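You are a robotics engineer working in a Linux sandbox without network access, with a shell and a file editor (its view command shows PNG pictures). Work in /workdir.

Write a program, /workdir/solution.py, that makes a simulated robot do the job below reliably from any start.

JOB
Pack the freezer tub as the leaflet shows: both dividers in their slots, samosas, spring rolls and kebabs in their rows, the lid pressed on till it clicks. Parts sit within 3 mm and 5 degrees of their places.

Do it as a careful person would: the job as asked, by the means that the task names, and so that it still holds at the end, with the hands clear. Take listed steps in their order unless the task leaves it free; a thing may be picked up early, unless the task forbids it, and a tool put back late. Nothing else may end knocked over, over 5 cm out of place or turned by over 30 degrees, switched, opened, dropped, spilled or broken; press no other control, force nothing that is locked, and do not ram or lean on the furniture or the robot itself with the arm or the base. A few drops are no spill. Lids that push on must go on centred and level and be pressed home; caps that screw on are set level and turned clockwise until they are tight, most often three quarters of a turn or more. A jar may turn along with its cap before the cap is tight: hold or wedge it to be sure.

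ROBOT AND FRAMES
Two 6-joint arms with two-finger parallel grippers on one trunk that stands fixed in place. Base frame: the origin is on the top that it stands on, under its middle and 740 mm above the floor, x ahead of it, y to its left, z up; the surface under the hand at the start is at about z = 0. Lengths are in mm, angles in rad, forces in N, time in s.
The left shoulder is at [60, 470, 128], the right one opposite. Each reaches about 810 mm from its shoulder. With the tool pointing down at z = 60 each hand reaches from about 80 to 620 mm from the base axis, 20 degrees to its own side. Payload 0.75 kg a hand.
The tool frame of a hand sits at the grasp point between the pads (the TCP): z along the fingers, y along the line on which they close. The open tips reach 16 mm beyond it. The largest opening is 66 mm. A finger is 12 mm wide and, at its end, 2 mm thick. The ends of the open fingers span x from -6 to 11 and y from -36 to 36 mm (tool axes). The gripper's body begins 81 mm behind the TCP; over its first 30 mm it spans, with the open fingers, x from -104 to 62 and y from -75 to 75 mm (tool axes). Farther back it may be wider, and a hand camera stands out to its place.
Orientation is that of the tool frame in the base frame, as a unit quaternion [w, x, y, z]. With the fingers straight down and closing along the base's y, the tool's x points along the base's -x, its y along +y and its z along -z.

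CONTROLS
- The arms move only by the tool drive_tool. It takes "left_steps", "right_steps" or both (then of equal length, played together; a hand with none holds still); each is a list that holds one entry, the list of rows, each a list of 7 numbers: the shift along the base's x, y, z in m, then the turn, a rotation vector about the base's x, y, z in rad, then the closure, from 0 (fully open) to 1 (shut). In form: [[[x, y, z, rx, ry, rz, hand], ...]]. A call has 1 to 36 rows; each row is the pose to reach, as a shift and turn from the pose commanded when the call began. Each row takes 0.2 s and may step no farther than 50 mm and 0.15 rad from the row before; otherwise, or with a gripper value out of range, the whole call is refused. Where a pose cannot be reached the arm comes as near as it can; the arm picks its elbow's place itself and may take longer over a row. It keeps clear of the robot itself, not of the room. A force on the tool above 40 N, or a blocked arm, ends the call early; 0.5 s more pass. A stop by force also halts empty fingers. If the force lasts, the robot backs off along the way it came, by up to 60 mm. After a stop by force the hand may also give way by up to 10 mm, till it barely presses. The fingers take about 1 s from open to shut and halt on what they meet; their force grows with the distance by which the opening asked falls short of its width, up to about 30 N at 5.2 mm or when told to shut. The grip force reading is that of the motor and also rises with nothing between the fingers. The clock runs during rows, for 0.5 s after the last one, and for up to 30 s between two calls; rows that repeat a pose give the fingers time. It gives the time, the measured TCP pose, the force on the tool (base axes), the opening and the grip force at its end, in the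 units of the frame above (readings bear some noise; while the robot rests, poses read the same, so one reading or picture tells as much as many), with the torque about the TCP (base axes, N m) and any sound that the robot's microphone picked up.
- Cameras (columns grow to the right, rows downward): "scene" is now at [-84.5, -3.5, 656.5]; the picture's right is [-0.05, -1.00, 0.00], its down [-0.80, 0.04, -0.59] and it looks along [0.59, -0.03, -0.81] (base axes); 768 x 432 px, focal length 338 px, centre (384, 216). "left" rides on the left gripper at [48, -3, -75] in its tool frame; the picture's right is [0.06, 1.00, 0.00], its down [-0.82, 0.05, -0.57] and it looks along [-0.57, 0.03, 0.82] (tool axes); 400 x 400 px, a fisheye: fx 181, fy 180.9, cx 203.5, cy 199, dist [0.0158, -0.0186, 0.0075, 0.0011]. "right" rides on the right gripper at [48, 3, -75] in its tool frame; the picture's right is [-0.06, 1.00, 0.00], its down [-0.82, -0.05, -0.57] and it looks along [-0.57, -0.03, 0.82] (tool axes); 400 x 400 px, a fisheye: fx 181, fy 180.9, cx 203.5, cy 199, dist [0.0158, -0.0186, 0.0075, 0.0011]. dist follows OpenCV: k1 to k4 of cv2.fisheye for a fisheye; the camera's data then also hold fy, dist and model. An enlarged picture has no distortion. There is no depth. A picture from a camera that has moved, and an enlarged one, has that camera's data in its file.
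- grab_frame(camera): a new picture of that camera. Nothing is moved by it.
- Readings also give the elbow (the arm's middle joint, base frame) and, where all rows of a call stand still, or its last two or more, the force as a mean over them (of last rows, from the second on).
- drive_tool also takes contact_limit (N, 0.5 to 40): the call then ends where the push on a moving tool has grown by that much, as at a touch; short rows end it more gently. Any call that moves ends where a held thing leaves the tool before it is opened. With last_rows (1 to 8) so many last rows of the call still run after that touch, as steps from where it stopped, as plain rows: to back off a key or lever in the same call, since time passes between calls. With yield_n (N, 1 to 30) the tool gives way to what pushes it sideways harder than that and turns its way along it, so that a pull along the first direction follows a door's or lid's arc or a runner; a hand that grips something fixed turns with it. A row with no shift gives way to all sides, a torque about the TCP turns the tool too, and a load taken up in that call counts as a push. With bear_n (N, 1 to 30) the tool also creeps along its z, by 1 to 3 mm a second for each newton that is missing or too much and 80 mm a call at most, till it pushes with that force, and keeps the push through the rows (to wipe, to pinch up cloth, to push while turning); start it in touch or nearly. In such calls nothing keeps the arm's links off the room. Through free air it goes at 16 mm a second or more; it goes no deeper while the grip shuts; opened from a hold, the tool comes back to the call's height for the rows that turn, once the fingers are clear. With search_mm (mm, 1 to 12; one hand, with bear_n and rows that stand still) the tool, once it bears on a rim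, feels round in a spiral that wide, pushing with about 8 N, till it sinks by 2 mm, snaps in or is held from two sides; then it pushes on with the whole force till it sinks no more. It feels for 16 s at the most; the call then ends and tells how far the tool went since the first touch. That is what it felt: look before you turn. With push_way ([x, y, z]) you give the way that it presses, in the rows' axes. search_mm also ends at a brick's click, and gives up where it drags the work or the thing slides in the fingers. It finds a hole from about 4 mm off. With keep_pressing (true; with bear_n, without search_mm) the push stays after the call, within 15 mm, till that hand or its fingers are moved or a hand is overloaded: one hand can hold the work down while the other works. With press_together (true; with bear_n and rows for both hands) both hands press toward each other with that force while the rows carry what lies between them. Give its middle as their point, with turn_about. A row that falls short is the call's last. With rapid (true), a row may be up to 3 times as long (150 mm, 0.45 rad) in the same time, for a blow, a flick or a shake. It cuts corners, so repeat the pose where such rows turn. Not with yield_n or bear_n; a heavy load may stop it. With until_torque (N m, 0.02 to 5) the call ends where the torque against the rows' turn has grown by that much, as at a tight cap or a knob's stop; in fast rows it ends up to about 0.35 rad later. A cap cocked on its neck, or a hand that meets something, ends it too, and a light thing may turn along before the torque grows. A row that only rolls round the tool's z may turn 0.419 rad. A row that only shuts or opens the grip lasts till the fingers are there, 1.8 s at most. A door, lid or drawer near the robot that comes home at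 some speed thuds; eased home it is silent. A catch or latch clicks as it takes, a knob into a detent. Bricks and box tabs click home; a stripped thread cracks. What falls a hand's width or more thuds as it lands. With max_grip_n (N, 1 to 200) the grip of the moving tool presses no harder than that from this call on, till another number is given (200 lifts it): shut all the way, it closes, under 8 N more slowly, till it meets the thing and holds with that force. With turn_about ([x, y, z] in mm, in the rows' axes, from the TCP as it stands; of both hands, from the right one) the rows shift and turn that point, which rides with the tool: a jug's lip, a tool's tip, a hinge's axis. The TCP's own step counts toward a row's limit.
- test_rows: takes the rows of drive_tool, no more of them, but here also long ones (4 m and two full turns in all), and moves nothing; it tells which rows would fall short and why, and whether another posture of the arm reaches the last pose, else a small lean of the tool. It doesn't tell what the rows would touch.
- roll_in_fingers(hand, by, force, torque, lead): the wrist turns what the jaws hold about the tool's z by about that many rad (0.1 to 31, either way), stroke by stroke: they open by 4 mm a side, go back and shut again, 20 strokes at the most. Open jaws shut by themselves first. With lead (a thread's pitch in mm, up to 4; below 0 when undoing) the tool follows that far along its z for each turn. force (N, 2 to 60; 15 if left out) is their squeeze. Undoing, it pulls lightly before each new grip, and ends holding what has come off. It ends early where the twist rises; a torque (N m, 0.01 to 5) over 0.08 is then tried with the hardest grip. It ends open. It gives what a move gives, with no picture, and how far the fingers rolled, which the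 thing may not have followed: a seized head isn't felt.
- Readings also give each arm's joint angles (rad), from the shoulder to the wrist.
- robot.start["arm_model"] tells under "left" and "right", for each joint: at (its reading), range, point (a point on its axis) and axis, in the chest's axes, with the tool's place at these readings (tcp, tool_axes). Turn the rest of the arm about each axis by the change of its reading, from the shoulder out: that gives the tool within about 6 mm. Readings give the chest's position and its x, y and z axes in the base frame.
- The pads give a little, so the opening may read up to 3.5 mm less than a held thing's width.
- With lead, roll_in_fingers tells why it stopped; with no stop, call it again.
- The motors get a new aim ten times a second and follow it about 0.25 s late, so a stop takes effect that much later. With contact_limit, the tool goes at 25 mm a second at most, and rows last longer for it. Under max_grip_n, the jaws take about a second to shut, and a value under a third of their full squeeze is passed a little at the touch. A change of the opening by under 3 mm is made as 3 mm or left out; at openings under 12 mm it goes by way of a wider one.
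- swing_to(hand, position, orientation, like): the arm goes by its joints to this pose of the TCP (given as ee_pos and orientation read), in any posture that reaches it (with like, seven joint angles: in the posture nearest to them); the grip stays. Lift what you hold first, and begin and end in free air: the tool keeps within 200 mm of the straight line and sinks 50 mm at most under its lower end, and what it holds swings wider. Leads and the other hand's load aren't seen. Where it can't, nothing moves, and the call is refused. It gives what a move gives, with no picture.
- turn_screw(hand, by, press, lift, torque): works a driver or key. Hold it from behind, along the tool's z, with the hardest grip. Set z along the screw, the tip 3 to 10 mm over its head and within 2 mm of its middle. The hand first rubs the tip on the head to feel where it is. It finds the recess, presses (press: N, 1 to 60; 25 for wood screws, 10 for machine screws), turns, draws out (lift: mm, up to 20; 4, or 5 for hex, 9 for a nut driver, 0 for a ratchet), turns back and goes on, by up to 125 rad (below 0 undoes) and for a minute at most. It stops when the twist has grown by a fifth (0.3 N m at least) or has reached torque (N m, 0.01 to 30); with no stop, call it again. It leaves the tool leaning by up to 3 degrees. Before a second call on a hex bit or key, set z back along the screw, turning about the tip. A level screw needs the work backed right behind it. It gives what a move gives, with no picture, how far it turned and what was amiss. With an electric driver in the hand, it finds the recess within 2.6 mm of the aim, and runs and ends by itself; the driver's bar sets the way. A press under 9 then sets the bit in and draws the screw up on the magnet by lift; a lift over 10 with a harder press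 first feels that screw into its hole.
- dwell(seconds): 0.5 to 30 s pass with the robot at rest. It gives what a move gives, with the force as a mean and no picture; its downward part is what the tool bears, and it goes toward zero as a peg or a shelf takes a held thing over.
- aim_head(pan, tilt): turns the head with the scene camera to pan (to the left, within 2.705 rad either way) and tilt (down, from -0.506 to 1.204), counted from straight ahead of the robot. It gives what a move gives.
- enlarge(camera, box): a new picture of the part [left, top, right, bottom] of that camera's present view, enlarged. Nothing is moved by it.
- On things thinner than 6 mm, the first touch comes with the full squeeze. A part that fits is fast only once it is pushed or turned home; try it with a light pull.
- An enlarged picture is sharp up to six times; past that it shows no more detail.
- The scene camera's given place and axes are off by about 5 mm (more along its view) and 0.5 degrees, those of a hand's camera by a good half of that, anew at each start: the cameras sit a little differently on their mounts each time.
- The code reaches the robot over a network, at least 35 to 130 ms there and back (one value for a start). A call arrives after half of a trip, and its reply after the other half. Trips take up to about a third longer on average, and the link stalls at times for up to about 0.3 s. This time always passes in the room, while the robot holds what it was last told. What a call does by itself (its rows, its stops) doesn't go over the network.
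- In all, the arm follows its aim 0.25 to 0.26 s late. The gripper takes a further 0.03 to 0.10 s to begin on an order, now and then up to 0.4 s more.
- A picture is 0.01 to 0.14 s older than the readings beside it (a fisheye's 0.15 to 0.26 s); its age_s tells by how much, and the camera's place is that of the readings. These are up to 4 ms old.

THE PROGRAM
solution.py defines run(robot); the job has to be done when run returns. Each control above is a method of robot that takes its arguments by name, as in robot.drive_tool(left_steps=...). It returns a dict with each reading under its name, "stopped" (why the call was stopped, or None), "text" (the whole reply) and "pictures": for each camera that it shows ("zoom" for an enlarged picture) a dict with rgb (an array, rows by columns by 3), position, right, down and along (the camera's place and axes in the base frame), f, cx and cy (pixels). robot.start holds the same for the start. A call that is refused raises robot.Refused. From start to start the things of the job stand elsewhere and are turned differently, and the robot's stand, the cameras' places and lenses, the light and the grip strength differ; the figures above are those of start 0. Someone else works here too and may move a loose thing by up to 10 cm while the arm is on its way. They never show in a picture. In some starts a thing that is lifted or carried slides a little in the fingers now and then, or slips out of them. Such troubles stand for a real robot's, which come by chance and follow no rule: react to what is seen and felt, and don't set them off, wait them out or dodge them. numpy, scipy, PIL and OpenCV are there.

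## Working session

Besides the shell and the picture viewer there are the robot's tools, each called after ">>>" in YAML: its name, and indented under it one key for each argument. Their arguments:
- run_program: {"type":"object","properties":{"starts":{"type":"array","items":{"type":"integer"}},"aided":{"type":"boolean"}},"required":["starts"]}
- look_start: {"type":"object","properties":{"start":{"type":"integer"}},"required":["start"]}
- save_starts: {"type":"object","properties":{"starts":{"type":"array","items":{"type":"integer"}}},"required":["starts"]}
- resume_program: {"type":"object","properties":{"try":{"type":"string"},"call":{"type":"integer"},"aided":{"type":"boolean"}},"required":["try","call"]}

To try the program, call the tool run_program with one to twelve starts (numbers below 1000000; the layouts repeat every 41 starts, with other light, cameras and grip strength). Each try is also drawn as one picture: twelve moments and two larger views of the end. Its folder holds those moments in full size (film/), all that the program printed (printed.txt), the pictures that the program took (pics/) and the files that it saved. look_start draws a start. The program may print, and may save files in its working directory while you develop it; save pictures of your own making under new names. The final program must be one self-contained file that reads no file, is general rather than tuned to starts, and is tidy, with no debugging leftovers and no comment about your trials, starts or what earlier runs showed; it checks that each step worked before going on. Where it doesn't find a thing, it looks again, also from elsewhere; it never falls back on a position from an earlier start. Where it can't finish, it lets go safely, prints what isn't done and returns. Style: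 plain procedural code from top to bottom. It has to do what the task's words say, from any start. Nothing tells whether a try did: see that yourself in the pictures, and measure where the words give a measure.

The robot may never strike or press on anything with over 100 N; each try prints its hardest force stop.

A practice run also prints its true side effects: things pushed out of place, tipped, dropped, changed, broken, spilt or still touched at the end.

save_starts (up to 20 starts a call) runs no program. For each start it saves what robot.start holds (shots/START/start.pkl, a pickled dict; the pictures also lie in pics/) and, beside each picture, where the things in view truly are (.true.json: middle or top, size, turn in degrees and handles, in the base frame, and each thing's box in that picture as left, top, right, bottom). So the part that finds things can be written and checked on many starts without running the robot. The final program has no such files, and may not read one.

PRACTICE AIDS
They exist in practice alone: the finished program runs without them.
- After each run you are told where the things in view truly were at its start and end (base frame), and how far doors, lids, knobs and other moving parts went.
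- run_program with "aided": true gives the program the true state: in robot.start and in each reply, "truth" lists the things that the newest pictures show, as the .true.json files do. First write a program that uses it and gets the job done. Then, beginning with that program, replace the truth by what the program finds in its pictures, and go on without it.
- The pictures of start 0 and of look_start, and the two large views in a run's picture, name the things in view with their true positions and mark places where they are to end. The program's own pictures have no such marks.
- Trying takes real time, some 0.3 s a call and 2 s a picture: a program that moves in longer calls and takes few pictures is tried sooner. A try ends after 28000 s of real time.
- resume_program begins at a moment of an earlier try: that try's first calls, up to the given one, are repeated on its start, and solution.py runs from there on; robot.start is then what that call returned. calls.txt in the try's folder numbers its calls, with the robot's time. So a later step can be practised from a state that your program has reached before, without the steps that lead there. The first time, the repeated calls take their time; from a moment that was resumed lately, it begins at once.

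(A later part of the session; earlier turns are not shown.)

```bash
cd /workdir && wc -l src/* && cat src/i_*.py | head -330
```

```text
  145 src/a_geom.py
  261 src/b_vision.py
  114 src/c_things.py
   61 src/collect.py
   69 src/d_arm.py
  179 src/e_motion.py
  107 src/f_setup.py
  230 src/g_world.py
  236 src/h_plan.py
  382 src/i_act.py
  111 src/j_run.py
 1895 total


# ---------------------------------------------------------------- taking a part and putting it down

SQUEEZE = {"divider": 200, "lid": 200, "samosa": 3, "spring roll": 3, "kebab": 3}
DIVIDER_ENDS = np.array([(-105, 0, 0), (105, 0, 0)])
VIEW = {"divider": (30, 20, -60), "lid": (35, 0, -110)}
HELD_SPREAD = dict.fromkeys(FOODS, (3, 0.5, 2, 0.02, 0.04, 0.04, 0.03)) | {
    "divider": (0.3, 0.5, 0.3, 0.006, 0.02, 0.015, 0.2), "lid": (2, 1, 2, 0.02, 0.04, 0.02, 1e-4)}


def part_picture(robot, arm, kind, T, margin):
    if kind not in FOODS:
        return hand_picture(robot, arm)
    return close_up(robot, arm, apply(T, SHAPES[kind] * (1 + margin / 25)))


def sight_part(robot, world, move):
    """Hover over a part and measure it by the reckoning of that arm. None if it is not there."""
    arm, part, T = move["arm"], move["part"], move["start"]
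    view = T @ move["grasp"]["tool"] @ flat_pose(*VIEW.get(part["kind"], (0, 0, -55)))
    if not travel(robot, arm, within_reach(arm, view, 590)):
        return None
    picture = part_picture(robot, arm, part["kind"], T, 20)
    seen = measure(world, picture, part["kind"], T, 9, part)
    note("  seen", seen["share"], difference(seen["T"], T) * DEG); show("seen", picture, part["kind"], seen["T"])  #D
    if part["kind"] in FOODS:
        turn = 0 if part["kind"] == "kebab" else difference(seen["T"], T)[5]
        seen["T"][:3, :3] = about_z(turn) @ T[:3, :3]
    return seen["T"] if seen["share"] > 0.55 else None


def approach(robot, world, move, T, tool):
    """Bring the fingers down to a part at T along the tool's axis, unless they are off that line, blocked, or the part has gone."""
    arm, part = move["arm"], move["part"]
    set_opening(robot, arm, move["opening"], rows=2)
    if not (follow(robot, arm, straight(arm, backed(tool, 26))) and settle(robot, arm, backed(tool, 26), 1.5, 3.0, 3)):
        return False
    picture = part_picture(robot, arm, part["kind"], T, 10)
    seen = measure(world, picture, part["kind"], T, 4, part)
    note("  again", seen["share"], difference(seen["T"], T) * DEG); show("again", picture, part["kind"], seen["T"])  #D
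    if seen["share"] < 0.3 or norm((seen["T"] - T)[:2, 3]) > 6:
        return False
    for distance in (19, 13, 7, 1) if in_tub(world, part) or part.get("known") else (1,):
        if not follow(robot, arm, straight(arm, backed(tool, distance), 7)) or (inv(tool) @ arm["tool"])[2, 3] < -distance - 4:
            note("  blocked", distance, (inv(tool) @ arm["tool"])[:3, 3])  #D
            return False
    settle(robot, arm, tool, 0.8, 1.0, 3)
    miss = difference(tool, arm["tool"])
    note("  approach", miss * DEG)  #D
    return not arm["stopped"] and norm(miss[:2]) < 2.2 and abs(miss[2]) < 3.5


def let_go(robot, move, opening):
    arm = move["arm"]
    set_opening(robot, arm, min(FULL_OPENING, opening), rows=3)
    follow(robot, arm, straight(arm, backed(arm["tool"], 55), 8))


def take(robot, world, move):
    """Grasp a part; the move then holds the part's pose in the tool's frame."""
    arm, grasp = move["arm"], move["grasp"]
    T = sight_part(robot, world, move)
    if T is None:
        return False
    if approach(robot, world, move, T, backed(T @ grasp["tool"], -4 if "edges" in grasp else 0)):
        set_opening(robot, arm, max(0, grasp["width"] - 12), 12 if "edges" in grasp else SQUEEZE[move["part"]["kind"]], rows=3)
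        note("  gripped", arm["opening"], "of", grasp["width"], arm["reply"][arm["name"] + "_grasp_force"])  #D
        if holding(arm) and abs(arm["opening"] - grasp["width"] + 1.5) < 4.5 + 0.05 * grasp["width"]:
            move["origin"], move["held"] = arm["tool"], inv(arm["tool"]) @ T
            move["held"][1, 3] = inv(grasp["tool"])[1, 3]
            return True
    let_go(robot, move, move["opening"])
    return False


def regrasp(robot, world, move):
    """Change from a divider's edges to its faces: meanwhile the other hand holds it by one end and turns it upright."""
    arm, helper, part = move["arm"], move["helper"], move["part"]
    T, tool = meeting(arm, move["held"])
    if not (travel(robot, arm, tool, 150) and settle(robot, arm, tool, 2, 2)):
        return False
    T = arm["tool"] @ inv(tool) @ T
    tool = min((T @ END_GRASP @ flat_pose(0, 0, 0, turn) for turn in (0, np.pi)), key=lambda tool: strain(helper, tool))
    set_opening(robot, helper, 34)
    if travel(robot, helper, backed(tool, 60)) and follow(robot, helper, straight(helper, tool)):
        set_opening(robot, helper, 0, rows=3)
    note("  helper", difference(tool, helper["tool"]) * DEG, helper["opening"], helper["force"], arm["force"])  #D
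    keeping = dict(move, arm=helper, grasp={"tool": END_GRASP, "width": 3.0}, held=inv(tool) @ T, origin=raised(tool, -40), opening=14)
    if holding(helper) and helper["opening"] < 6:
        let_go(robot, move, 55)
        follow(robot, arm, straight(arm, backed(arm["tool"], 40)))
        tool = min((tool @ flat_pose(0, 0, 0, turn) for turn in (-np.pi / 2, np.pi / 2)), key=lambda tool: strain(helper, tool))
        follow(robot, helper, straight(helper, tool))
        part["T"] = right_way_up(helper["tool"] @ keeping["held"])
        for _ in range(3):
            onward = plan_move(world, [arm], part, move["goal"])
            note_move(0, onward)  #D
            if onward and holding(helper) and take(robot, world, onward):
                let_go(robot, keeping, 30)
                park(robot, helper)
                move.update(onward)
                return True
        park(robot, arm)
        move.update(keeping)
    else:
        let_go(robot, keeping, 34)
        park(robot, helper)
    return False


def sight_tub(picture, world):
    """What carries a pose in the world over to the reckoning of the arm that took this picture of the tub, or None."""
    spread, tub = np.array([3, 3, 1.5, 0.005, 0.005, 0.012]), world["tub"]
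    foods = [block(apply(part["T"], SHAPES[part["kind"]])) for part in world["parts"] if part["kind"] in FOODS and in_tub(world, part)]
    picture = dict(picture, blocks=picture["blocks"] + foods)
    views, places = [(picture, tub_outline)], [tub]
    for part in world["parts"]:
        if part["kind"] == "divider" and part.get("seated"):
            views.append((with_walls(world, picture, part), outline_of("divider")))
            places.append(min((tub @ place for _, place in PLACES[:2]), key=lambda T: norm((T - part["T"])[:3, 3])))
    x, share = align(views, lambda x: [inv(nudged(picture["eye"], x * spread)) @ T for T in places], np.zeros(6), (7, 5, 3, 2, 1.5))
    note("  tub", share, difference(picture["eye"] @ inv(nudged(picture["eye"], x * spread)) @ tub, tub) * DEG); show("tub", picture, "tub", picture["eye"] @ inv(nudged(picture["eye"], x * spread)) @ tub)  #D
    return picture["eye"] @ inv(nudged(picture["eye"], x * spread)) if share > 0.5 else None


def sight_held(picture, move):
    """A held part's pose in the tool's frame: it may have slid and turned between the pads, which squash a food."""
    arm, kind, held = move["arm"], move["part"]["kind"], move["held"]
    camera, spread = inv(arm["mount"]), np.array(HELD_SPREAD[kind])
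    squash = min(1.0, (arm["opening"] + 0.5) / move["grasp"]["width"]) if kind in FOODS else 1.0
    if kind == "divider":
        pitched = [nudged(held, [0, 0, 0, 0, pitch, 0]) for pitch in rad(np.arange(-14, 14.1, 0.5))]
        ends = np.dstack(np.meshgrid(np.r_[100:107:2, 112:119:2] * -np.sign(held[0, 0]), np.arange(-3, 3.1), 18.0))
        teal = [sample(cue(picture, "teal"), project(picture, apply(camera @ T, ends))).max(0) for T in pitched]
        held = pitched[np.argmax(np.array(teal) @ np.repeat([1, -1], 4))]

    def placed(x):
        return [camera @ np.diag([1, squash + x[6] * spread[6], 1, 1]) @ nudged(held, x[:6] * spread[:6])]

    x, share = align([(picture, outline_of(kind))], placed, np.zeros(7), (8, 6, 4, 3, 2, 1.5, 1))
    return nudged(held, x[:6] * spread[:6]), share


def line_up(robot, world, move, hover):
    """Hover near the goal and look at the tub and the held part. Returns the goal by the arm's reckoning, or None."""
    arm, kind = move["arm"], move["part"]["kind"]
    for _ in range(2):
        if not travel(robot, arm, flat_pose(*hover) @ move["goal"] @ inv(move["held"]), 110 if kind in FOODS else 125):
            return None
        picture = hand_picture(robot, arm)
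        close = part_picture(robot, arm, kind, arm["tool"] @ move["held"], 10) if kind in FOODS else picture
        before = move["held"]  #D
        move["held"], share = sight_held(close, move)
        note("  held", share, difference(move["held"], before) * DEG, arm["opening"]); show("held", close, kind, arm["tool"] @ move["held"])  #D
        if share < 0.3 or not holding(arm):
            return None
        if move.get("aside"):
            return move["goal"]
        if kind in FOODS:
            picture["blocks"] += [block(apply(arm["tool"] @ move["held"], SHAPES[kind]))]
        shift = sight_tub(picture, world)
        if shift is not None:
            return shift @ move["goal"]
        place = inv(world["tub"]) @ move["goal"]
        travel(robot, arm, pose(arm["tool"][:3, :3], (330, SIDE[arm["name"]] * 400, 200)))
        find_tub(robot, world)
        move["goal"] = world["tub"] @ place
    return None


def put_food(robot, world, move):
    arm, kind = move["arm"], move["part"]["kind"]
    goal = line_up(robot, world, move, (0, 0, 48))
    if goal is None:
        return False
    lying = goal @ move["grasp"]["tool"] @ move["held"]
    turn = 0 if kind == "kebab" else difference(goal, lying)[5]
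    lying = pose(about_z(turn) @ lying[:3, :3], goal[:3, 3])
    lying = raised(lying, apply(goal, SHAPES[kind])[:, 2].min() - apply(lying, SHAPES[kind])[:, 2].min() + move["drop"])
    tool = lying @ inv(move["held"])
    above = raised(tool, 46 - move["drop"])
    if not follow(robot, arm, straight(arm, above) + straight(arm, raised(tool, 1), 8, above)):
        return False
    settle(robot, arm, tool)
    note("  release", difference(tool, arm["tool"]) * DEG, "tilt", np.degrees(tilt_of(lying)), arm["force"])  #D
    let_go(robot, move, max(arm["opening"], move["grasp"]["width"]) + RELEASE_PLAY)
    return True


def feel_for_slots(robot, world, move, tool, radius):
    """Wriggle the held divider in past the rim and then past the rails' tops, with a look after each. Says whether it is in.

    An end that catches sticks out farther than was thought, and the divider's pose in the hand is corrected for that.
    """
    arm = move["arm"]
    for top, bottom, turns in ((40, 29, 4), (29, 22, 2)):
        if not wriggle(robot, arm, tool, top, bottom, radius, turns):
            return False
        picture = hand_picture(robot, arm)
        held, shift = sight_held(picture, move)[0], sight_tub(picture, world)
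        if shift is None:
            return False
        ends = apply(inv(shift @ move["goal"]) @ arm["tool"] @ held, DIVIDER_ENDS)
        note("  ends", ends[:, 1], ends[:, 2], rel("teal divider"))  #D
        slope = ends[1, 2] - ends[0, 2]
        if abs(slope) > 9:
            move["held"] = move["held"] @ flat_pose(1.8 * np.sign(slope), 0, 0)
        if abs(slope) > 9 or np.abs(ends[:, 1]).max() > 3.5:
            return False
        radius = 1.5
    return ends[:, 2].mean() < 30


def put_divider(robot, world, move):
    """Bring a divider into its slots, and push it down only once it is seen to be in both."""
    arm = move["arm"]
    move["origin"] = raised(move["goal"], 27) @ inv(move["held"])
    for attempt in range(5):
        goal = line_up(robot, world, move, (-20, 0, 52))
        if goal is None:
            break
        tool = flat_pose(-0.6, 0, 0) @ goal @ inv(move["held"])
        if not (follow(robot, arm, straight(arm, raised(tool, 48), 6)) and follow(robot, arm, straight(arm, raised(tool, 42), 4))):
            break
        settle(robot, arm, raised(tool, 41))
        note("  hover", difference(raised(tool, 41), arm["tool"]) * DEG, rel("teal divider"))  #D
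        if feel_for_slots(robot, world, move, tool, 2.0 + 0.2 * attempt):
            follow(robot, arm, straight(arm, raised(tool, -4), 4))
            note("  down", difference(tool, arm["tool"]) * DEG, arm["force"], rel("teal divider"))  #D
            if (arm["tool"] - tool)[2, 3] < 11:
                let_go(robot, move, 14)
                return True
        follow(robot, arm, straight(arm, raised(arm["tool"], 55 - (arm["tool"] - tool)[2, 3]), 5))
    return False


def put_lid(robot, world, move):
    """Lay the lid on the rim and press on its knob, harder and harder, till it snaps on."""
    arm = move["arm"]
    for attempt in range(3):
        goal = line_up(robot, world, move, (0, 0, 44))
        if goal is None:
            break
        tool, arm["heard"] = goal @ inv(move["held"]), ""
        if not follow(robot, arm, straight(arm, raised(tool, 13), 6)):
            break
        settle(robot, arm, raised(tool, 12))
        note("  hover", difference(raised(tool, 12), arm["tool"]) * DEG, rel("clear lid"))  #D
        wriggle(robot, arm, tool, 11, 0, 1.5 * attempt, 1 + attempt)
        for depth in range(7, 44, 4):
            if arm["heard"] or not follow(robot, arm, straight(arm, raised(tool, -depth), 3)):
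                break
            note("  down", depth, difference(tool, arm["tool"]) * DEG, arm["force"], rel("clear lid"))  #D
        if "snap" in arm["heard"] or "click" in arm["heard"]:
            follow(robot, arm, [arm["q"]])
            let_go(robot, move, 30)
            return True
        follow(robot, arm, straight(arm, raised(tool, 45), 6))
    return False


PUT = dict.fromkeys(FOODS, put_food) | {"divider": put_divider, "lid": put_lid}


def put_back(robot, move):
    """Set down a part that could not be placed, if it is still in the hand."""
    arm = move["arm"]
    arm["stopped"] = None
    if holding(arm):
        travel(robot, arm, within_reach(arm, raised(move["origin"], 45), 592))
        wriggle(robot, arm, move["origin"], 40, 2, 2.5 if move["part"]["kind"] == "divider" else 0, 3)
        let_go(robot, move, move["opening"])


def slide(robot, world, move):
    """Slide a samosa to its goal."""
    arm, grasp, way = move["arm"], move["grasp"]["tool"], move["way"]
    start = sight_part(robot, world, move)
    shift = None if start is None else sight_tub(hand_picture(robot, arm), world)
    if shift is None:
        return False
    goal = shift @ move["goal"]
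    ahead, aside = apply(inv(goal), start[:3, 3])[:2]
    done = approach(robot, world, move, start, goal @ flat_pose(ahead - 5 * way, aside, 0) @ grasp)
    if done:
        follow(robot, arm, straight(arm, goal @ flat_pose(-way, 0, 0) @ grasp, 2.5))
        settle(robot, arm, goal @ grasp, 0.5, 2.0, 3)
        note("  pushed", difference(goal @ grasp, arm["tool"]) * DEG)  #D
        follow(robot, arm, straight(arm, goal @ flat_pose(-5 * way, 0, 1) @ grasp, 3))
    let_go(robot, move, move["opening"])
    return done


def rake(robot, world, move):
    """Sweep a food a little way, sinking as it gives. That finishes nothing: it has to be looked at afterwards."""
    arm, T = move["arm"], sight_part(robot, world, move)
    if T is not None:
        tool = T @ move["grasp"]["tool"]
        if approach(robot, world, move, T, tool):
            follow(robot, arm, straight(arm, nudged(tool, np.r_[16 * move["sweep"] - 3 * UP, 0, 0, 0]), 2.5))
            note("  raked", difference(arm["tool"], tool) * DEG, arm["force"])  #D
        let_go(robot, move, 0)
    return False


def park(robot, arm):
    arm["stopped"] = None
    travel(robot, arm, rest_pose(arm))
    set_opening(robot, arm, FULL_OPENING)
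    with contextlib.suppress(robot.Refused):
        swing(robot, arm, rest_pose(arm))


def look_down(robot, arm, spots, height):
    """Pictures from above those of these spots that the arm reaches; it parks after them."""
    arm["stopped"] = None
    follow(robot, arm, straight(arm, within_reach(arm, raised(arm["tool"], max(0, 110 - arm["tool"][2, 3])), 592)))
    set_opening(robot, arm, FULL_OPENING)
    tools = [within_reach(arm, pose(pointing_down(), (x, y, height))) for x, y in spots]
    pictures = [dict(hand_picture(robot, arm), range=300) for T in tools if strain(arm, raised(T, -45)) < 5 and travel(robot, arm, T)]
    park(robot, arm)
    return pictures


def inspect(robot, world, arm, part):
    """Find out how a part lies after a move. A food that simply rests on what is under it is left to the scene camera."""
    kind, spot = part["kind"], part["T"][:2, 3]
    pictures = look_down(robot, arm, spot + [(-30, -80), (-120, 0), (40, 0), (-30, 80)], 150)
    find_tub(robot, world)
```

```bash
cd /workdir && cat cfg.sh nt.sh final.sh && sed -n 330,382p src/i_act.py && cat src/j_run.py && ./cfg.sh "stop=99" && wc -l solution.py
```

```text
#!/bin/sh
# cfg.sh "python dict items" : build the dev solution with this test configuration
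cd /workdir && echo "CONFIG.update($1)" > tmp/config.py && ./build.sh cmp.py tap.py tmp/config.py
#!/bin/sh
# nt.sh run start [grep pattern]
sed -E 's/array\(//g; s/\.0\b//g; s/([0-9])\. /\1 /g; s/([0-9])\.\]/\1]/g; s/([0-9])\.,/\1,/g; s/,//g; s/ +/ /g; s/\[ /[/g; s/ \]/]/g; s/-0([] ])/0\1/g; s/[()]//g' /workdir/runs/$1_start$2/notes.txt | grep -E "${3:-.}" | cut -c1-${4:-170}
#!/bin/sh
# final.sh : the program without development lines
cd /workdir && cat src/[a-z]_*.py | grep -v '#D$' > solution.py && python -m py_compile solution.py && wc -l solution.py
    find_tub(robot, world)
    pictures.insert(0, scene_picture(robot, world["scene"], box_points(spot[0] + [-220, 220], spot[1] + [-240, 240], (0, 60))))
    part.update(search_fallen(world, pictures, part))
    part["known"] = part["share"] > 0.55 and not (rests(world, part) and tilt_of(part["T"]) < rad(35))
    note("  inspect", part["share"], "resting" * int(rests(world, part)), part["T"][:3, 3], np.degrees([yaw_of(part["T"]), tilt_of(part["T"])]), [(o["centre"], o["yaw"], o["tilt"]) for o in TAP.truth or [] if NAMES.get(o["name"], o["name"]) == kind and norm(o["centre"] - part["T"][:3, 3]) < 35])  #D
    for slot in [world["tub"] @ place for listed, place in PLACES[:2] if listed == kind]:
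        ends = np.abs(apply(inv(slot) @ part["T"], DIVIDER_ENDS)) - np.abs(DIVIDER_ENDS)
        if part["known"] and (np.abs(ends) < [10, 4, 9]).all():
            part.update(T=slot, seated=True)


def transfer(robot, world, move):
    if not take(robot, world, move):
        return False
    inject(move, world)  #D
    follow(robot, move["arm"], straight(move["arm"], raised(move["arm"]["tool"], 45)))
    return ("edges" not in move["grasp"] or regrasp(robot, world, move)) and PUT[move["part"]["kind"]](robot, world, move)


def carry_out(robot, world, move):
    """Make a move and go out of the scene camera's way. A move that fails is noted, so that another is tried."""
    part, kind, done = move["part"], move["part"]["kind"], False
    with contextlib.suppress(robot.Refused):
        done = (slide if "way" in move else rake if "sweep" in move else transfer)(robot, world, move)
    if done:
        part.update(T=move["goal"], known=kind == "lid", seated=kind == "lid", last=move)
    else:
        world["failures"].append(move)
        if "held" in move:
            put_back(robot, move)
            part["T"] = move["arm"]["tool"] @ move["held"]
    if kind == "divider" or not done:
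        inspect(robot, world, move["arm"], part)
    else:
        park(robot, move["arm"])


def nearer_arm(arms, part):
    return min(arms, key=lambda arm: norm(part["T"][:3, 3] - SHOULDER[arm["name"]]))


def look_around(robot, world, arms, kind):
    """Search from above, with the hands' cameras, for a part that the scene camera does not show well."""
    doubtful = [part for part in world["parts"] if part["kind"] == kind and not trusted(part)]
    world["parts"] = [part for part in world["parts"] if all(part is not other for other in doubtful)]
    part, spots = (doubtful + [{"kind": kind, "T": np.eye(4)}])[0], np.array([(330, 520), (420, 330), (400, 60), (200, 40), (60, 230)])
    pictures = [picture for arm in arms for picture in look_down(robot, arm, spots * [1, SIDE[arm["name"]]], 190)]
    part.update(search_fallen(world, pictures + table_pictures(robot, world["scene"]), part))
    note("  around", part["share"], part["T"][:3, 3])  #D
    if part["share"] > 0.35:
        inspect(robot, world, nearer_arm(arms, part), part)
    if part["share"] > 0.6:
        world["parts"].append(dict(part, known=True))


# ---------------------------------------------------------------- the job

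FAR_SAMOSA, SHORT_OF_WALL = 2, 15.0
MOST_MOVES = 24


def holders(world):
    """For each place in the tub, the part that is at it or nearly so, or None, and how far off that is."""
    found = []
    for kind, place in PLACES:
        offsets = [(offset(kind, part["T"], world["tub"] @ place), part) for part in world["parts"] if part["kind"] == kind]
        miss, part = min(offsets, key=lambda pair: pair[0], default=(np.inf, None))
        found.append((part, miss) if miss < 10 else (None, np.inf))
    return found


def next_job(world, first_open):
    """The place to work on and the parts that may go there. What lies astray in the tub goes first."""
    held = [part for part, _ in holders(world)]
    loose = [part for part in world["parts"] if all(part is not other for other in held)]
    astray = [part for part in loose if in_tub(world, part) or (part["kind"] in FOODS and part.get("known"))]
    astray = max(filter(trusted, astray), key=lambda part: part["T"][2, 3], default=None)
    if astray:
        return next(number for number, (kind, _) in enumerate(PLACES) if kind == astray["kind"] and not held[number]), [astray]
    return first_open, [held[first_open]] if held[first_open] else [part for part in loose if part["kind"] == PLACES[first_open][0]]


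def choose_slide(world, arms, part, goal, allowed):
    """Push a samosa that lies in line toward its place, first not quite and then by what was missing.

    One that has gone too far or has drifted to a side is drawn back, toward the other side.
    """
    ahead, aside = apply(inv(goal), part["T"][:3, 3])[:2]
    last = part.get("last", {})
    if tilt_of(part["T"]) > rad(12) or abs(aside) > 12 or ahead < -25:
        return None
    if ahead < -1 and abs(aside) < allowed - 0.3 and abs(wrap(yaw_of(part["T"]) - yaw_of(goal), 2 * np.pi / 3)) < rad(12):
        arms, aim = ([last["arm"]], min(2.5, last["aim"] - ahead)) if "aim" in last else (arms, -1.0)
        move = plan_slide(world, arms, part, goal @ flat_pose(aim, 0, 0), 1)
        return move and dict(move, aim=aim)
    short = goal @ flat_pose(1 - SHORT_OF_WALL, np.clip(-0.6 * aside, -1.2, 1.2), 0)
    return plan_slide(world, arms, part, short, -1) if ahead > -9 else None


def choose_move(world, arms, parts, number, allowed):
    """The next move toward a place. The fingers have no room at the far samosa's, so that one is set down short and pushed."""
    kind, goal = PLACES[number][0], world["tub"] @ PLACES[number][1]
    if number == FAR_SAMOSA:
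        if len(parts) == 1 and (move := choose_slide(world, arms, parts[0], goal, allowed)):
            return move
        goal = goal @ flat_pose(-SHORT_OF_WALL, 0, 0)
    moves = [plan_move(world, arms, part, goal) for part in parts if tilt_of(part["T"]) < rad(8) or kind not in FOODS]
    moves += [plan_pickup(world, arms, part, goal) for part in parts if tilt_of(part["T"]) > rad(30) and kind == "divider"]
    move = cheapest(moves)
    if kind in FOODS and (not move or move["cost"] > 13):
        relays = filter(None, (plan_relay(world, arms, part, goal) for part in parts))
        move = next((relay for relay in relays if not move or relay["onward"] + 2.5 < move["cost"]), move)
    if kind in FOODS and (not move or move["cost"] > 18):
        move = cheapest([move] + [plan_rescue(world, arms, part, goal) for part in parts] + [plan_rake(world, arms, part) for part in parts])
    return move


def pack(robot, world, arms):
    """Fill the places in the leaflet's order, looking after each move. Returns the numbers of those that stay open."""
    tries, allowed = [0] * len(PLACES), [1.8] * len(PLACES)
    while not any(part["kind"] == "lid" and part.get("seated") for part in world["parts"]):
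        survey(robot, world)
        keep(arms, world); report(world, tries)  #D
        misses = [miss for _, miss in holders(world)]
        allowed = [max(limit, 2.4) if miss <= limit else limit for miss, limit in zip(misses, allowed)]
        todo = [number for number, miss in enumerate(misses) if miss > allowed[number] or number == len(PLACES) - 1]
        for part in world["parts"]:
            if part["kind"] != "lid" and len(todo) == 1:
                part["known"] = True
        number, parts = next_job(world, todo[0])
        parts = list(filter(trusted, parts))
        if stop_here(number): return summary(world, tries)  #D
        if tries[number] >= MOST_MOVES:
            summary(world, tries)  #D
            return todo
        move = choose_move(world, arms, parts, number, allowed[number])
        note_move(number, move)  #D
        tries[number] += 1 if move else 3
        if move:
            carry_out(robot, world, move)
        elif parts:
            inspect(robot, world, nearer_arm(arms, parts[0]), parts[0])
        else:
            look_around(robot, world, arms, PLACES[number][0])
        if misses[number] < np.inf:
            allowed[number] = min(2.9, allowed[number] + 0.15)
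    lid = measure(world, tub_picture(robot, world["scene"], world["tub"]), "lid", world["tub"] @ PLACES[-1][1], 4)
    summary(world, tries)  #D
    return [] if lid["share"] > 0.6 and offset("lid", lid["T"], world["tub"] @ PLACES[-1][1]) < 5 else [len(PLACES) - 1]


def run(robot):
    world = None
    try:
        arms = [new_arm(robot, name) for name in SIDE]
        world = look_at_table(robot, 0.0, 1.0, 0) or look_at_table(robot, -0.15, 0.9, 10) or look_at_table(robot, 0.15, 1.05, -10)
        if not world or not all(calibrate(robot, world, arm) for arm in arms):
            print("Nothing is done: the tub could not be made out.")
            return
        todo = pack(robot, world, arms)
    except robot.Refused as refusal:
        print("The robot refused a move:", refusal)
        todo = [number for number, (_, miss) in enumerate(holders(world)) if miss > 3] if world else range(len(PLACES))
    print("Not done: " + ", ".join(PLACES[number][0] for number in todo) if todo else "The tub is packed and closed.")
1963 solution.py
```

>>> run_program:
  starts: [89,93,92,101,86]
  aided: true

```text
start 89: the program ran to its end; ended at 1130 s after 676 calls; force stops 0; side effects: none; picture: runs/032_start89/film.png
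truly, at the start (base frame, mm): freezer tub middle [402.0, -58.0, 33.0], turned -90.0 degrees; teal divider middle [245.0, -58.0, 38.0], turned -90.0 degrees; teal divider middle [205.0, -58.0, 38.0], turned -90.0 degrees; samosa middle [293.0, 340.0, 23.0], turned -99.0 degrees; samosa middle [353.0, 223.0, 23.0], turned -102.0 degrees; samosa middle [453.0, 226.0, 23.0], turned -86.0 degrees; spring roll middle [450.0, 344.0, 24.0], turned -37.0 degrees; spring roll middle [541.0, 318.0, 19.0], turned -55.0 degrees; spring roll middle [130.0, 139.0, 12.0], turned -36.0 degrees; spring roll middle [204.0, 377.0, 24.0], turned -47.0 degrees; kebab middle [482.0, 135.0, 21.0], turned 4.0 degrees; kebab middle [409.0, 129.0, 21.0], turned -143.0 degrees; kebab middle [232.0, 163.0, 21.0], turned -113.0 degrees; kebab middle [120.0, 58.0, 9.0], turned -86.0 degrees; clear lid middle [316.0, -403.0, 27.0], turned -169.0 degrees; yellow napkin middle [386.0, -644.0, 18.0], its own corners [[355.0, -667.0, 1.0], [272.0, -608.0, 13.0], [461.0, -672.0, 18.0], [483.0, -710.0, 1.0]], 20% lying open
truly, at the end (base frame, mm): freezer tub middle [404.0, -56.0, 33.0], turned -90.0 degrees; teal divider middle [404.0, -7.0, 34.0], turned 180.0 degrees; teal divider middle [405.0, -112.0, 34.0], turned 180.0 degrees; samosa middle [330.0, 28.0, 27.0], turned 150.0 degrees; samosa middle [401.0, 29.0, 27.0], turned 150.0 degrees; samosa middle [472.0, 41.0, 27.0], turned 28.0 degrees; spring roll middle [431.0, -61.0, 28.0], turned -90.0 degrees; spring roll middle [379.0, -60.0, 28.0], turned -90.0 degrees; spring roll middle [486.0, -59.0, 28.0], turned -90.0 degrees; spring roll middle [324.0, -59.0, 28.0], turned 91.0 degrees; kebab middle [378.0, -151.0, 25.0], turned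 140.0 degrees; kebab middle [323.0, -150.0, 25.0], turned -67.0 degrees; kebab middle [431.0, -151.0, 25.0], turned -98.0 degrees; kebab middle [485.0, -150.0, 25.0], turned -86.0 degrees; clear lid middle [404.0, -56.0, 61.0], turned -90.0 degrees; yellow napkin middle [386.0, -644.0, 18.0], its own corners [[355.0, -667.0, 1.0], [272.0, -608.0, 13.0], [461.0, -672.0, 18.0], [483.0, -710.0, 1.0]], 20% lying open
tries 11221122111221 worst (2.1, 7) (2.0, 2)
The tub is packed and closed.
calls 677 pics 185 cpu 62

start 93: the program ran to its end; ended at 1366 s after 800 calls; force stops 0; side effects: none; picture: runs/032_start93/film.png
truly, at the start (base frame, mm): freezer tub middle [402.0, -108.0, 33.0], turned -90.0 degrees; teal divider middle [245.0, -108.0, 38.0], turned -90.0 degrees; teal divider middle [205.0, -108.0, 38.0], turned -90.0 degrees; samosa middle [157.0, 329.0, 14.0], turned -98.0 degrees; samosa middle [539.0, 208.0, 13.0], turned -35.0 degrees; samosa middle [375.0, 186.0, 23.0], turned 146.0 degrees; spring roll middle [480.0, 298.0, 24.0], turned -97.0 degrees; spring roll middle [363.0, 300.0, 24.0], turned 128.0 degrees; spring roll middle [245.0, 302.0, 24.0], turned 63.0 degrees; spring roll middle [183.0, 81.0, 24.0], turned 116.0 degrees; kebab middle [465.0, 87.0, 21.0], turned -90.0 degrees; kebab middle [355.0, 88.0, 21.0], turned -44.0 degrees; kebab middle [131.0, -16.0, 9.0], turned -121.0 degrees; kebab middle [256.0, 158.0, 21.0], turned 112.0 degrees; clear lid middle [310.0, -416.0, 27.0], turned 92.0 degrees; yellow napkin middle [386.0, -694.0, 18.0], its own corners [[355.0, -717.0, 1.0], [272.0, -658.0, 13.0], [461.0, -722.0, 18.0], [483.0, -760.0, 1.0]], 20% lying open
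truly, at the end (base frame, mm): freezer tub middle [402.0, -108.0, 33.0], turned -90.0 degrees; teal divider middle [402.0, -164.0, 34.0], turned 180.0 degrees; teal divider middle [402.0, -59.0, 34.0], turned 180.0 degrees; samosa middle [411.0, -17.0, 27.0], turned -92.0 degrees; samosa middle [326.0, -24.0, 27.0], turned 150.0 degrees; samosa middle [483.0, -17.0, 27.0], turned -90.0 degrees; spring roll middle [430.0, -110.0, 28.0], turned -90.0 degrees; spring roll middle [375.0, -112.0, 28.0], turned 89.0 degrees; spring roll middle [320.0, -109.0, 28.0], turned 90.0 degrees; spring roll middle [483.0, -111.0, 28.0], turned 90.0 degrees; kebab middle [321.0, -202.0, 25.0], turned -135.0 degrees; kebab middle [428.0, -204.0, 25.0], turned -13.0 degrees; kebab middle [481.0, -202.0, 25.0], turned -120.0 degrees; kebab middle [376.0, -203.0, 25.0], turned 129.0 degrees; clear lid middle [402.0, -108.0, 61.0], turned 90.0 degrees; yellow napkin middle [386.0, -694.0, 18.0], its own corners [[355.0, -717.0, 1.0], [272.0, -658.0, 13.0], [461.0, -722.0, 18.0], [483.0, -760.0, 1.0]], 20% lying open
tries 11336112111121 worst (2.7, 8) (2.0, 3)
The tub is packed and closed.
calls 801 pics 231 cpu 115

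start 92: the program ran to its end; ended at 1266 s after 756 calls; force stops 0; side effects: none; picture: runs/032_start92/film.png
truly, at the start (base frame, mm): freezer tub middle [402.0, -108.0, 33.0], turned -90.0 degrees; teal divider middle [245.0, -108.0, 38.0], turned -90.0 degrees; teal divider middle [205.0, -108.0, 38.0], turned -90.0 degrees; samosa middle [223.0, 153.0, 23.0], turned -154.0 degrees; samosa middle [541.0, 222.0, 12.0], turned -176.0 degrees; samosa middle [535.0, 308.0, 13.0], turned -11.0 degrees; spring roll middle [436.0, 177.0, 24.0], turned -176.0 degrees; spring roll middle [364.0, 262.0, 24.0], turned 177.0 degrees; spring roll middle [270.0, 260.0, 24.0], turned 25.0 degrees; spring roll middle [172.0, 252.0, 21.0], turned 135.0 degrees; kebab middle [465.0, 117.0, 21.0], turned 91.0 degrees; kebab middle [359.0, 101.0, 21.0], turned 106.0 degrees; kebab middle [201.0, 49.0, 21.0], turned 130.0 degrees; kebab middle [136.0, -78.0, 9.0], turned -103.0 degrees; clear lid middle [350.0, -436.0, 27.0], turned -104.0 degrees; yellow napkin middle [386.0, -694.0, 18.0], its own corners [[355.0, -717.0, 1.0], [272.0, -658.0, 13.0], [461.0, -722.0, 18.0], [483.0, -760.0, 1.0]], 20% lying open
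truly, at the end (base frame, mm): freezer tub middle [403.0, -107.0, 33.0], turned -90.0 degrees; teal divider middle [404.0, -163.0, 34.0], turned -180.0 degrees; teal divider middle [403.0, -58.0, 34.0], turned -180.0 degrees; samosa middle [482.0, -17.0, 27.0], turned -90.0 degrees; samosa middle [327.0, -24.0, 27.0], turned 150.0 degrees; samosa middle [412.0, -16.0, 27.0], turned -90.0 degrees; spring roll middle [483.0, -109.0, 28.0], turned -90.0 degrees; spring roll middle [430.0, -111.0, 28.0], turned 90.0 degrees; spring roll middle [376.0, -109.0, 28.0], turned -90.0 degrees; spring roll middle [322.0, -112.0, 28.0], turned 91.0 degrees; kebab middle [323.0, -202.0, 25.0], turned 166.0 degrees; kebab middle [377.0, -203.0, 25.0], turned 135.0 degrees; kebab middle [431.0, -202.0, 25.0], turned -169.0 degrees; kebab middle [484.0, -201.0, 25.0], turned -102.0 degrees; clear lid middle [403.0, -107.0, 61.0], turned -90.0 degrees; yellow napkin middle [386.0, -694.0, 18.0], its own corners [[355.0, -717.0, 1.0], [272.0, -658.0, 13.0], [461.0, -722.0, 18.0], [483.0, -760.0, 1.0]], 20% lying open
tries 11422221211121 worst (1.8, 5) (1.0, 8)
The tub is packed and closed.
calls 757 pics 210 cpu 60

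start 101: the program ran to its end; ended at 1150 s after 677 calls; force stops 0; side effects: none; picture: runs/032_start101/film.png
truly, at the start (base frame, mm): freezer tub middle [402.0, -108.0, 33.0], turned -90.0 degrees; teal divider middle [245.0, -108.0, 38.0], turned -90.0 degrees; teal divider middle [205.0, -108.0, 38.0], turned -90.0 degrees; samosa middle [188.0, 81.0, 23.0], turned 175.0 degrees; samosa middle [525.0, 303.0, 22.0], turned 86.0 degrees; samosa middle [532.0, 182.0, 18.0], turned 154.0 degrees; spring roll middle [418.0, 192.0, 24.0], turned 92.0 degrees; spring roll middle [414.0, 309.0, 24.0], turned 174.0 degrees; spring roll middle [260.0, 301.0, 24.0], turned 15.0 degrees; spring roll middle [118.0, 137.0, 12.0], turned -81.0 degrees; kebab middle [433.0, 70.0, 21.0], turned -175.0 degrees; kebab middle [352.0, 72.0, 21.0], turned -131.0 degrees; kebab middle [128.0, -19.0, 9.0], turned 122.0 degrees; kebab middle [131.0, 278.0, 9.0], turned 129.0 degrees; clear lid middle [350.0, -400.0, 27.0], turned 0.0 degrees; yellow napkin middle [386.0, -694.0, 18.0], its own corners [[355.0, -717.0, 1.0], [272.0, -658.0, 13.0], [461.0, -722.0, 18.0], [483.0, -760.0, 1.0]], 20% lying open
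truly, at the end (base frame, mm): freezer tub middle [403.0, -108.0, 33.0], turned -90.0 degrees; teal divider middle [403.0, -163.0, 34.0], turned 180.0 degrees; teal divider middle [403.0, -59.0, 34.0], turned 180.0 degrees; samosa middle [470.0, -23.0, 27.0], turned 151.0 degrees; samosa middle [400.0, -22.0, 27.0], turned 149.0 degrees; samosa middle [339.0, -17.0, 27.0], turned -90.0 degrees; spring roll middle [376.0, -110.0, 28.0], turned 90.0 degrees; spring roll middle [429.0, -110.0, 28.0], turned 89.0 degrees; spring roll middle [322.0, -111.0, 28.0], turned -90.0 degrees; spring roll middle [485.0, -111.0, 28.0], turned 90.0 degrees; kebab middle [376.0, -203.0, 25.0], turned 124.0 degrees; kebab middle [430.0, -202.0, 25.0], turned -115.0 degrees; kebab middle [483.0, -202.0, 25.0], turned 122.0 degrees; kebab middle [322.0, -202.0, 25.0], turned 93.0 degrees; clear lid middle [403.0, -108.0, 61.0], turned 90.0 degrees; yellow napkin middle [386.0, -694.0, 18.0], its own corners [[355.0, -717.0, 1.0], [272.0, -658.0, 13.0], [461.0, -722.0, 18.0], [483.0, -760.0, 1.0]], 20% lying open
tries 11222111111231 worst (1.9, 3) (1.0, 6)
The tub is packed and closed.
calls 678 pics 188 cpu 56

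start 86: the program ran to its end; ended at 1407 s after 818 calls; force stops 0; side effects: none; picture: runs/032_start86/film.png
truly, at the start (base frame, mm): freezer tub middle [402.0, -58.0, 33.0], turned -90.0 degrees; teal divider middle [245.0, -58.0, 38.0], turned -90.0 degrees; teal divider middle [205.0, -58.0, 38.0], turned -90.0 degrees; samosa middle [126.0, 314.0, 11.0], turned -37.0 degrees; samosa middle [353.0, 223.0, 23.0], turned -102.0 degrees; samosa middle [453.0, 226.0, 23.0], turned -86.0 degrees; spring roll middle [396.0, 335.0, 24.0], turned 143.0 degrees; spring roll middle [538.0, 255.0, 19.0], turned 55.0 degrees; spring roll middle [272.0, 359.0, 24.0], turned -91.0 degrees; spring roll middle [288.0, 154.0, 24.0], turned 180.0 degrees; kebab middle [454.0, 136.0, 21.0], turned 93.0 degrees; kebab middle [385.0, 137.0, 21.0], turned -20.0 degrees; kebab middle [155.0, 209.0, 9.0], turned -139.0 degrees; kebab middle [199.0, 101.0, 21.0], turned -63.0 degrees; clear lid middle [350.0, -350.0, 27.0], turned 0.0 degrees; white divider holder middle [225.0, -58.0, 22.0], turned -90.0 degrees
truly, at the end (base frame, mm): freezer tub middle [389.0, -83.0, 33.0], turned -89.0 degrees; teal divider middle [390.0, -139.0, 34.0], turned -179.0 degrees; teal divider middle [389.0, -34.0, 34.0], turned -179.0 degrees; samosa middle [386.0, -1.0, 27.0], turned 151.0 degrees; samosa middle [457.0, 14.0, 27.0], turned 29.0 degrees; samosa middle [325.0, 7.0, 27.0], turned -90.0 degrees; spring roll middle [363.0, -87.0, 28.0], turned 91.0 degrees; spring roll middle [309.0, -89.0, 28.0], turned -89.0 degrees; spring roll middle [415.0, -88.0, 28.0], turned -89.0 degrees; spring roll middle [470.0, -88.0, 28.0], turned 90.0 degrees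; kebab middle [309.0, -179.0, 25.0], turned 169.0 degrees; kebab middle [417.0, -178.0, 25.0], turned 11.0 degrees; kebab middle [364.0, -179.0, 25.0], turned -75.0 degrees; kebab middle [471.0, -178.0, 25.0], turned -76.0 degrees; clear lid middle [389.0, -83.0, 61.0], turned 91.0 degrees; yellow napkin middle [386.0, -644.0, 18.0], its own corners [[355.0, -667.0, 1.0], [272.0, -608.0, 13.0], [461.0, -672.0, 18.0], [483.0, -710.0, 1.0]], 20% lying open
tries 11221231212321 worst (3.0, 3) (2.0, 2)
The tub is packed and closed.
calls 819 pics 242 cpu 86
```

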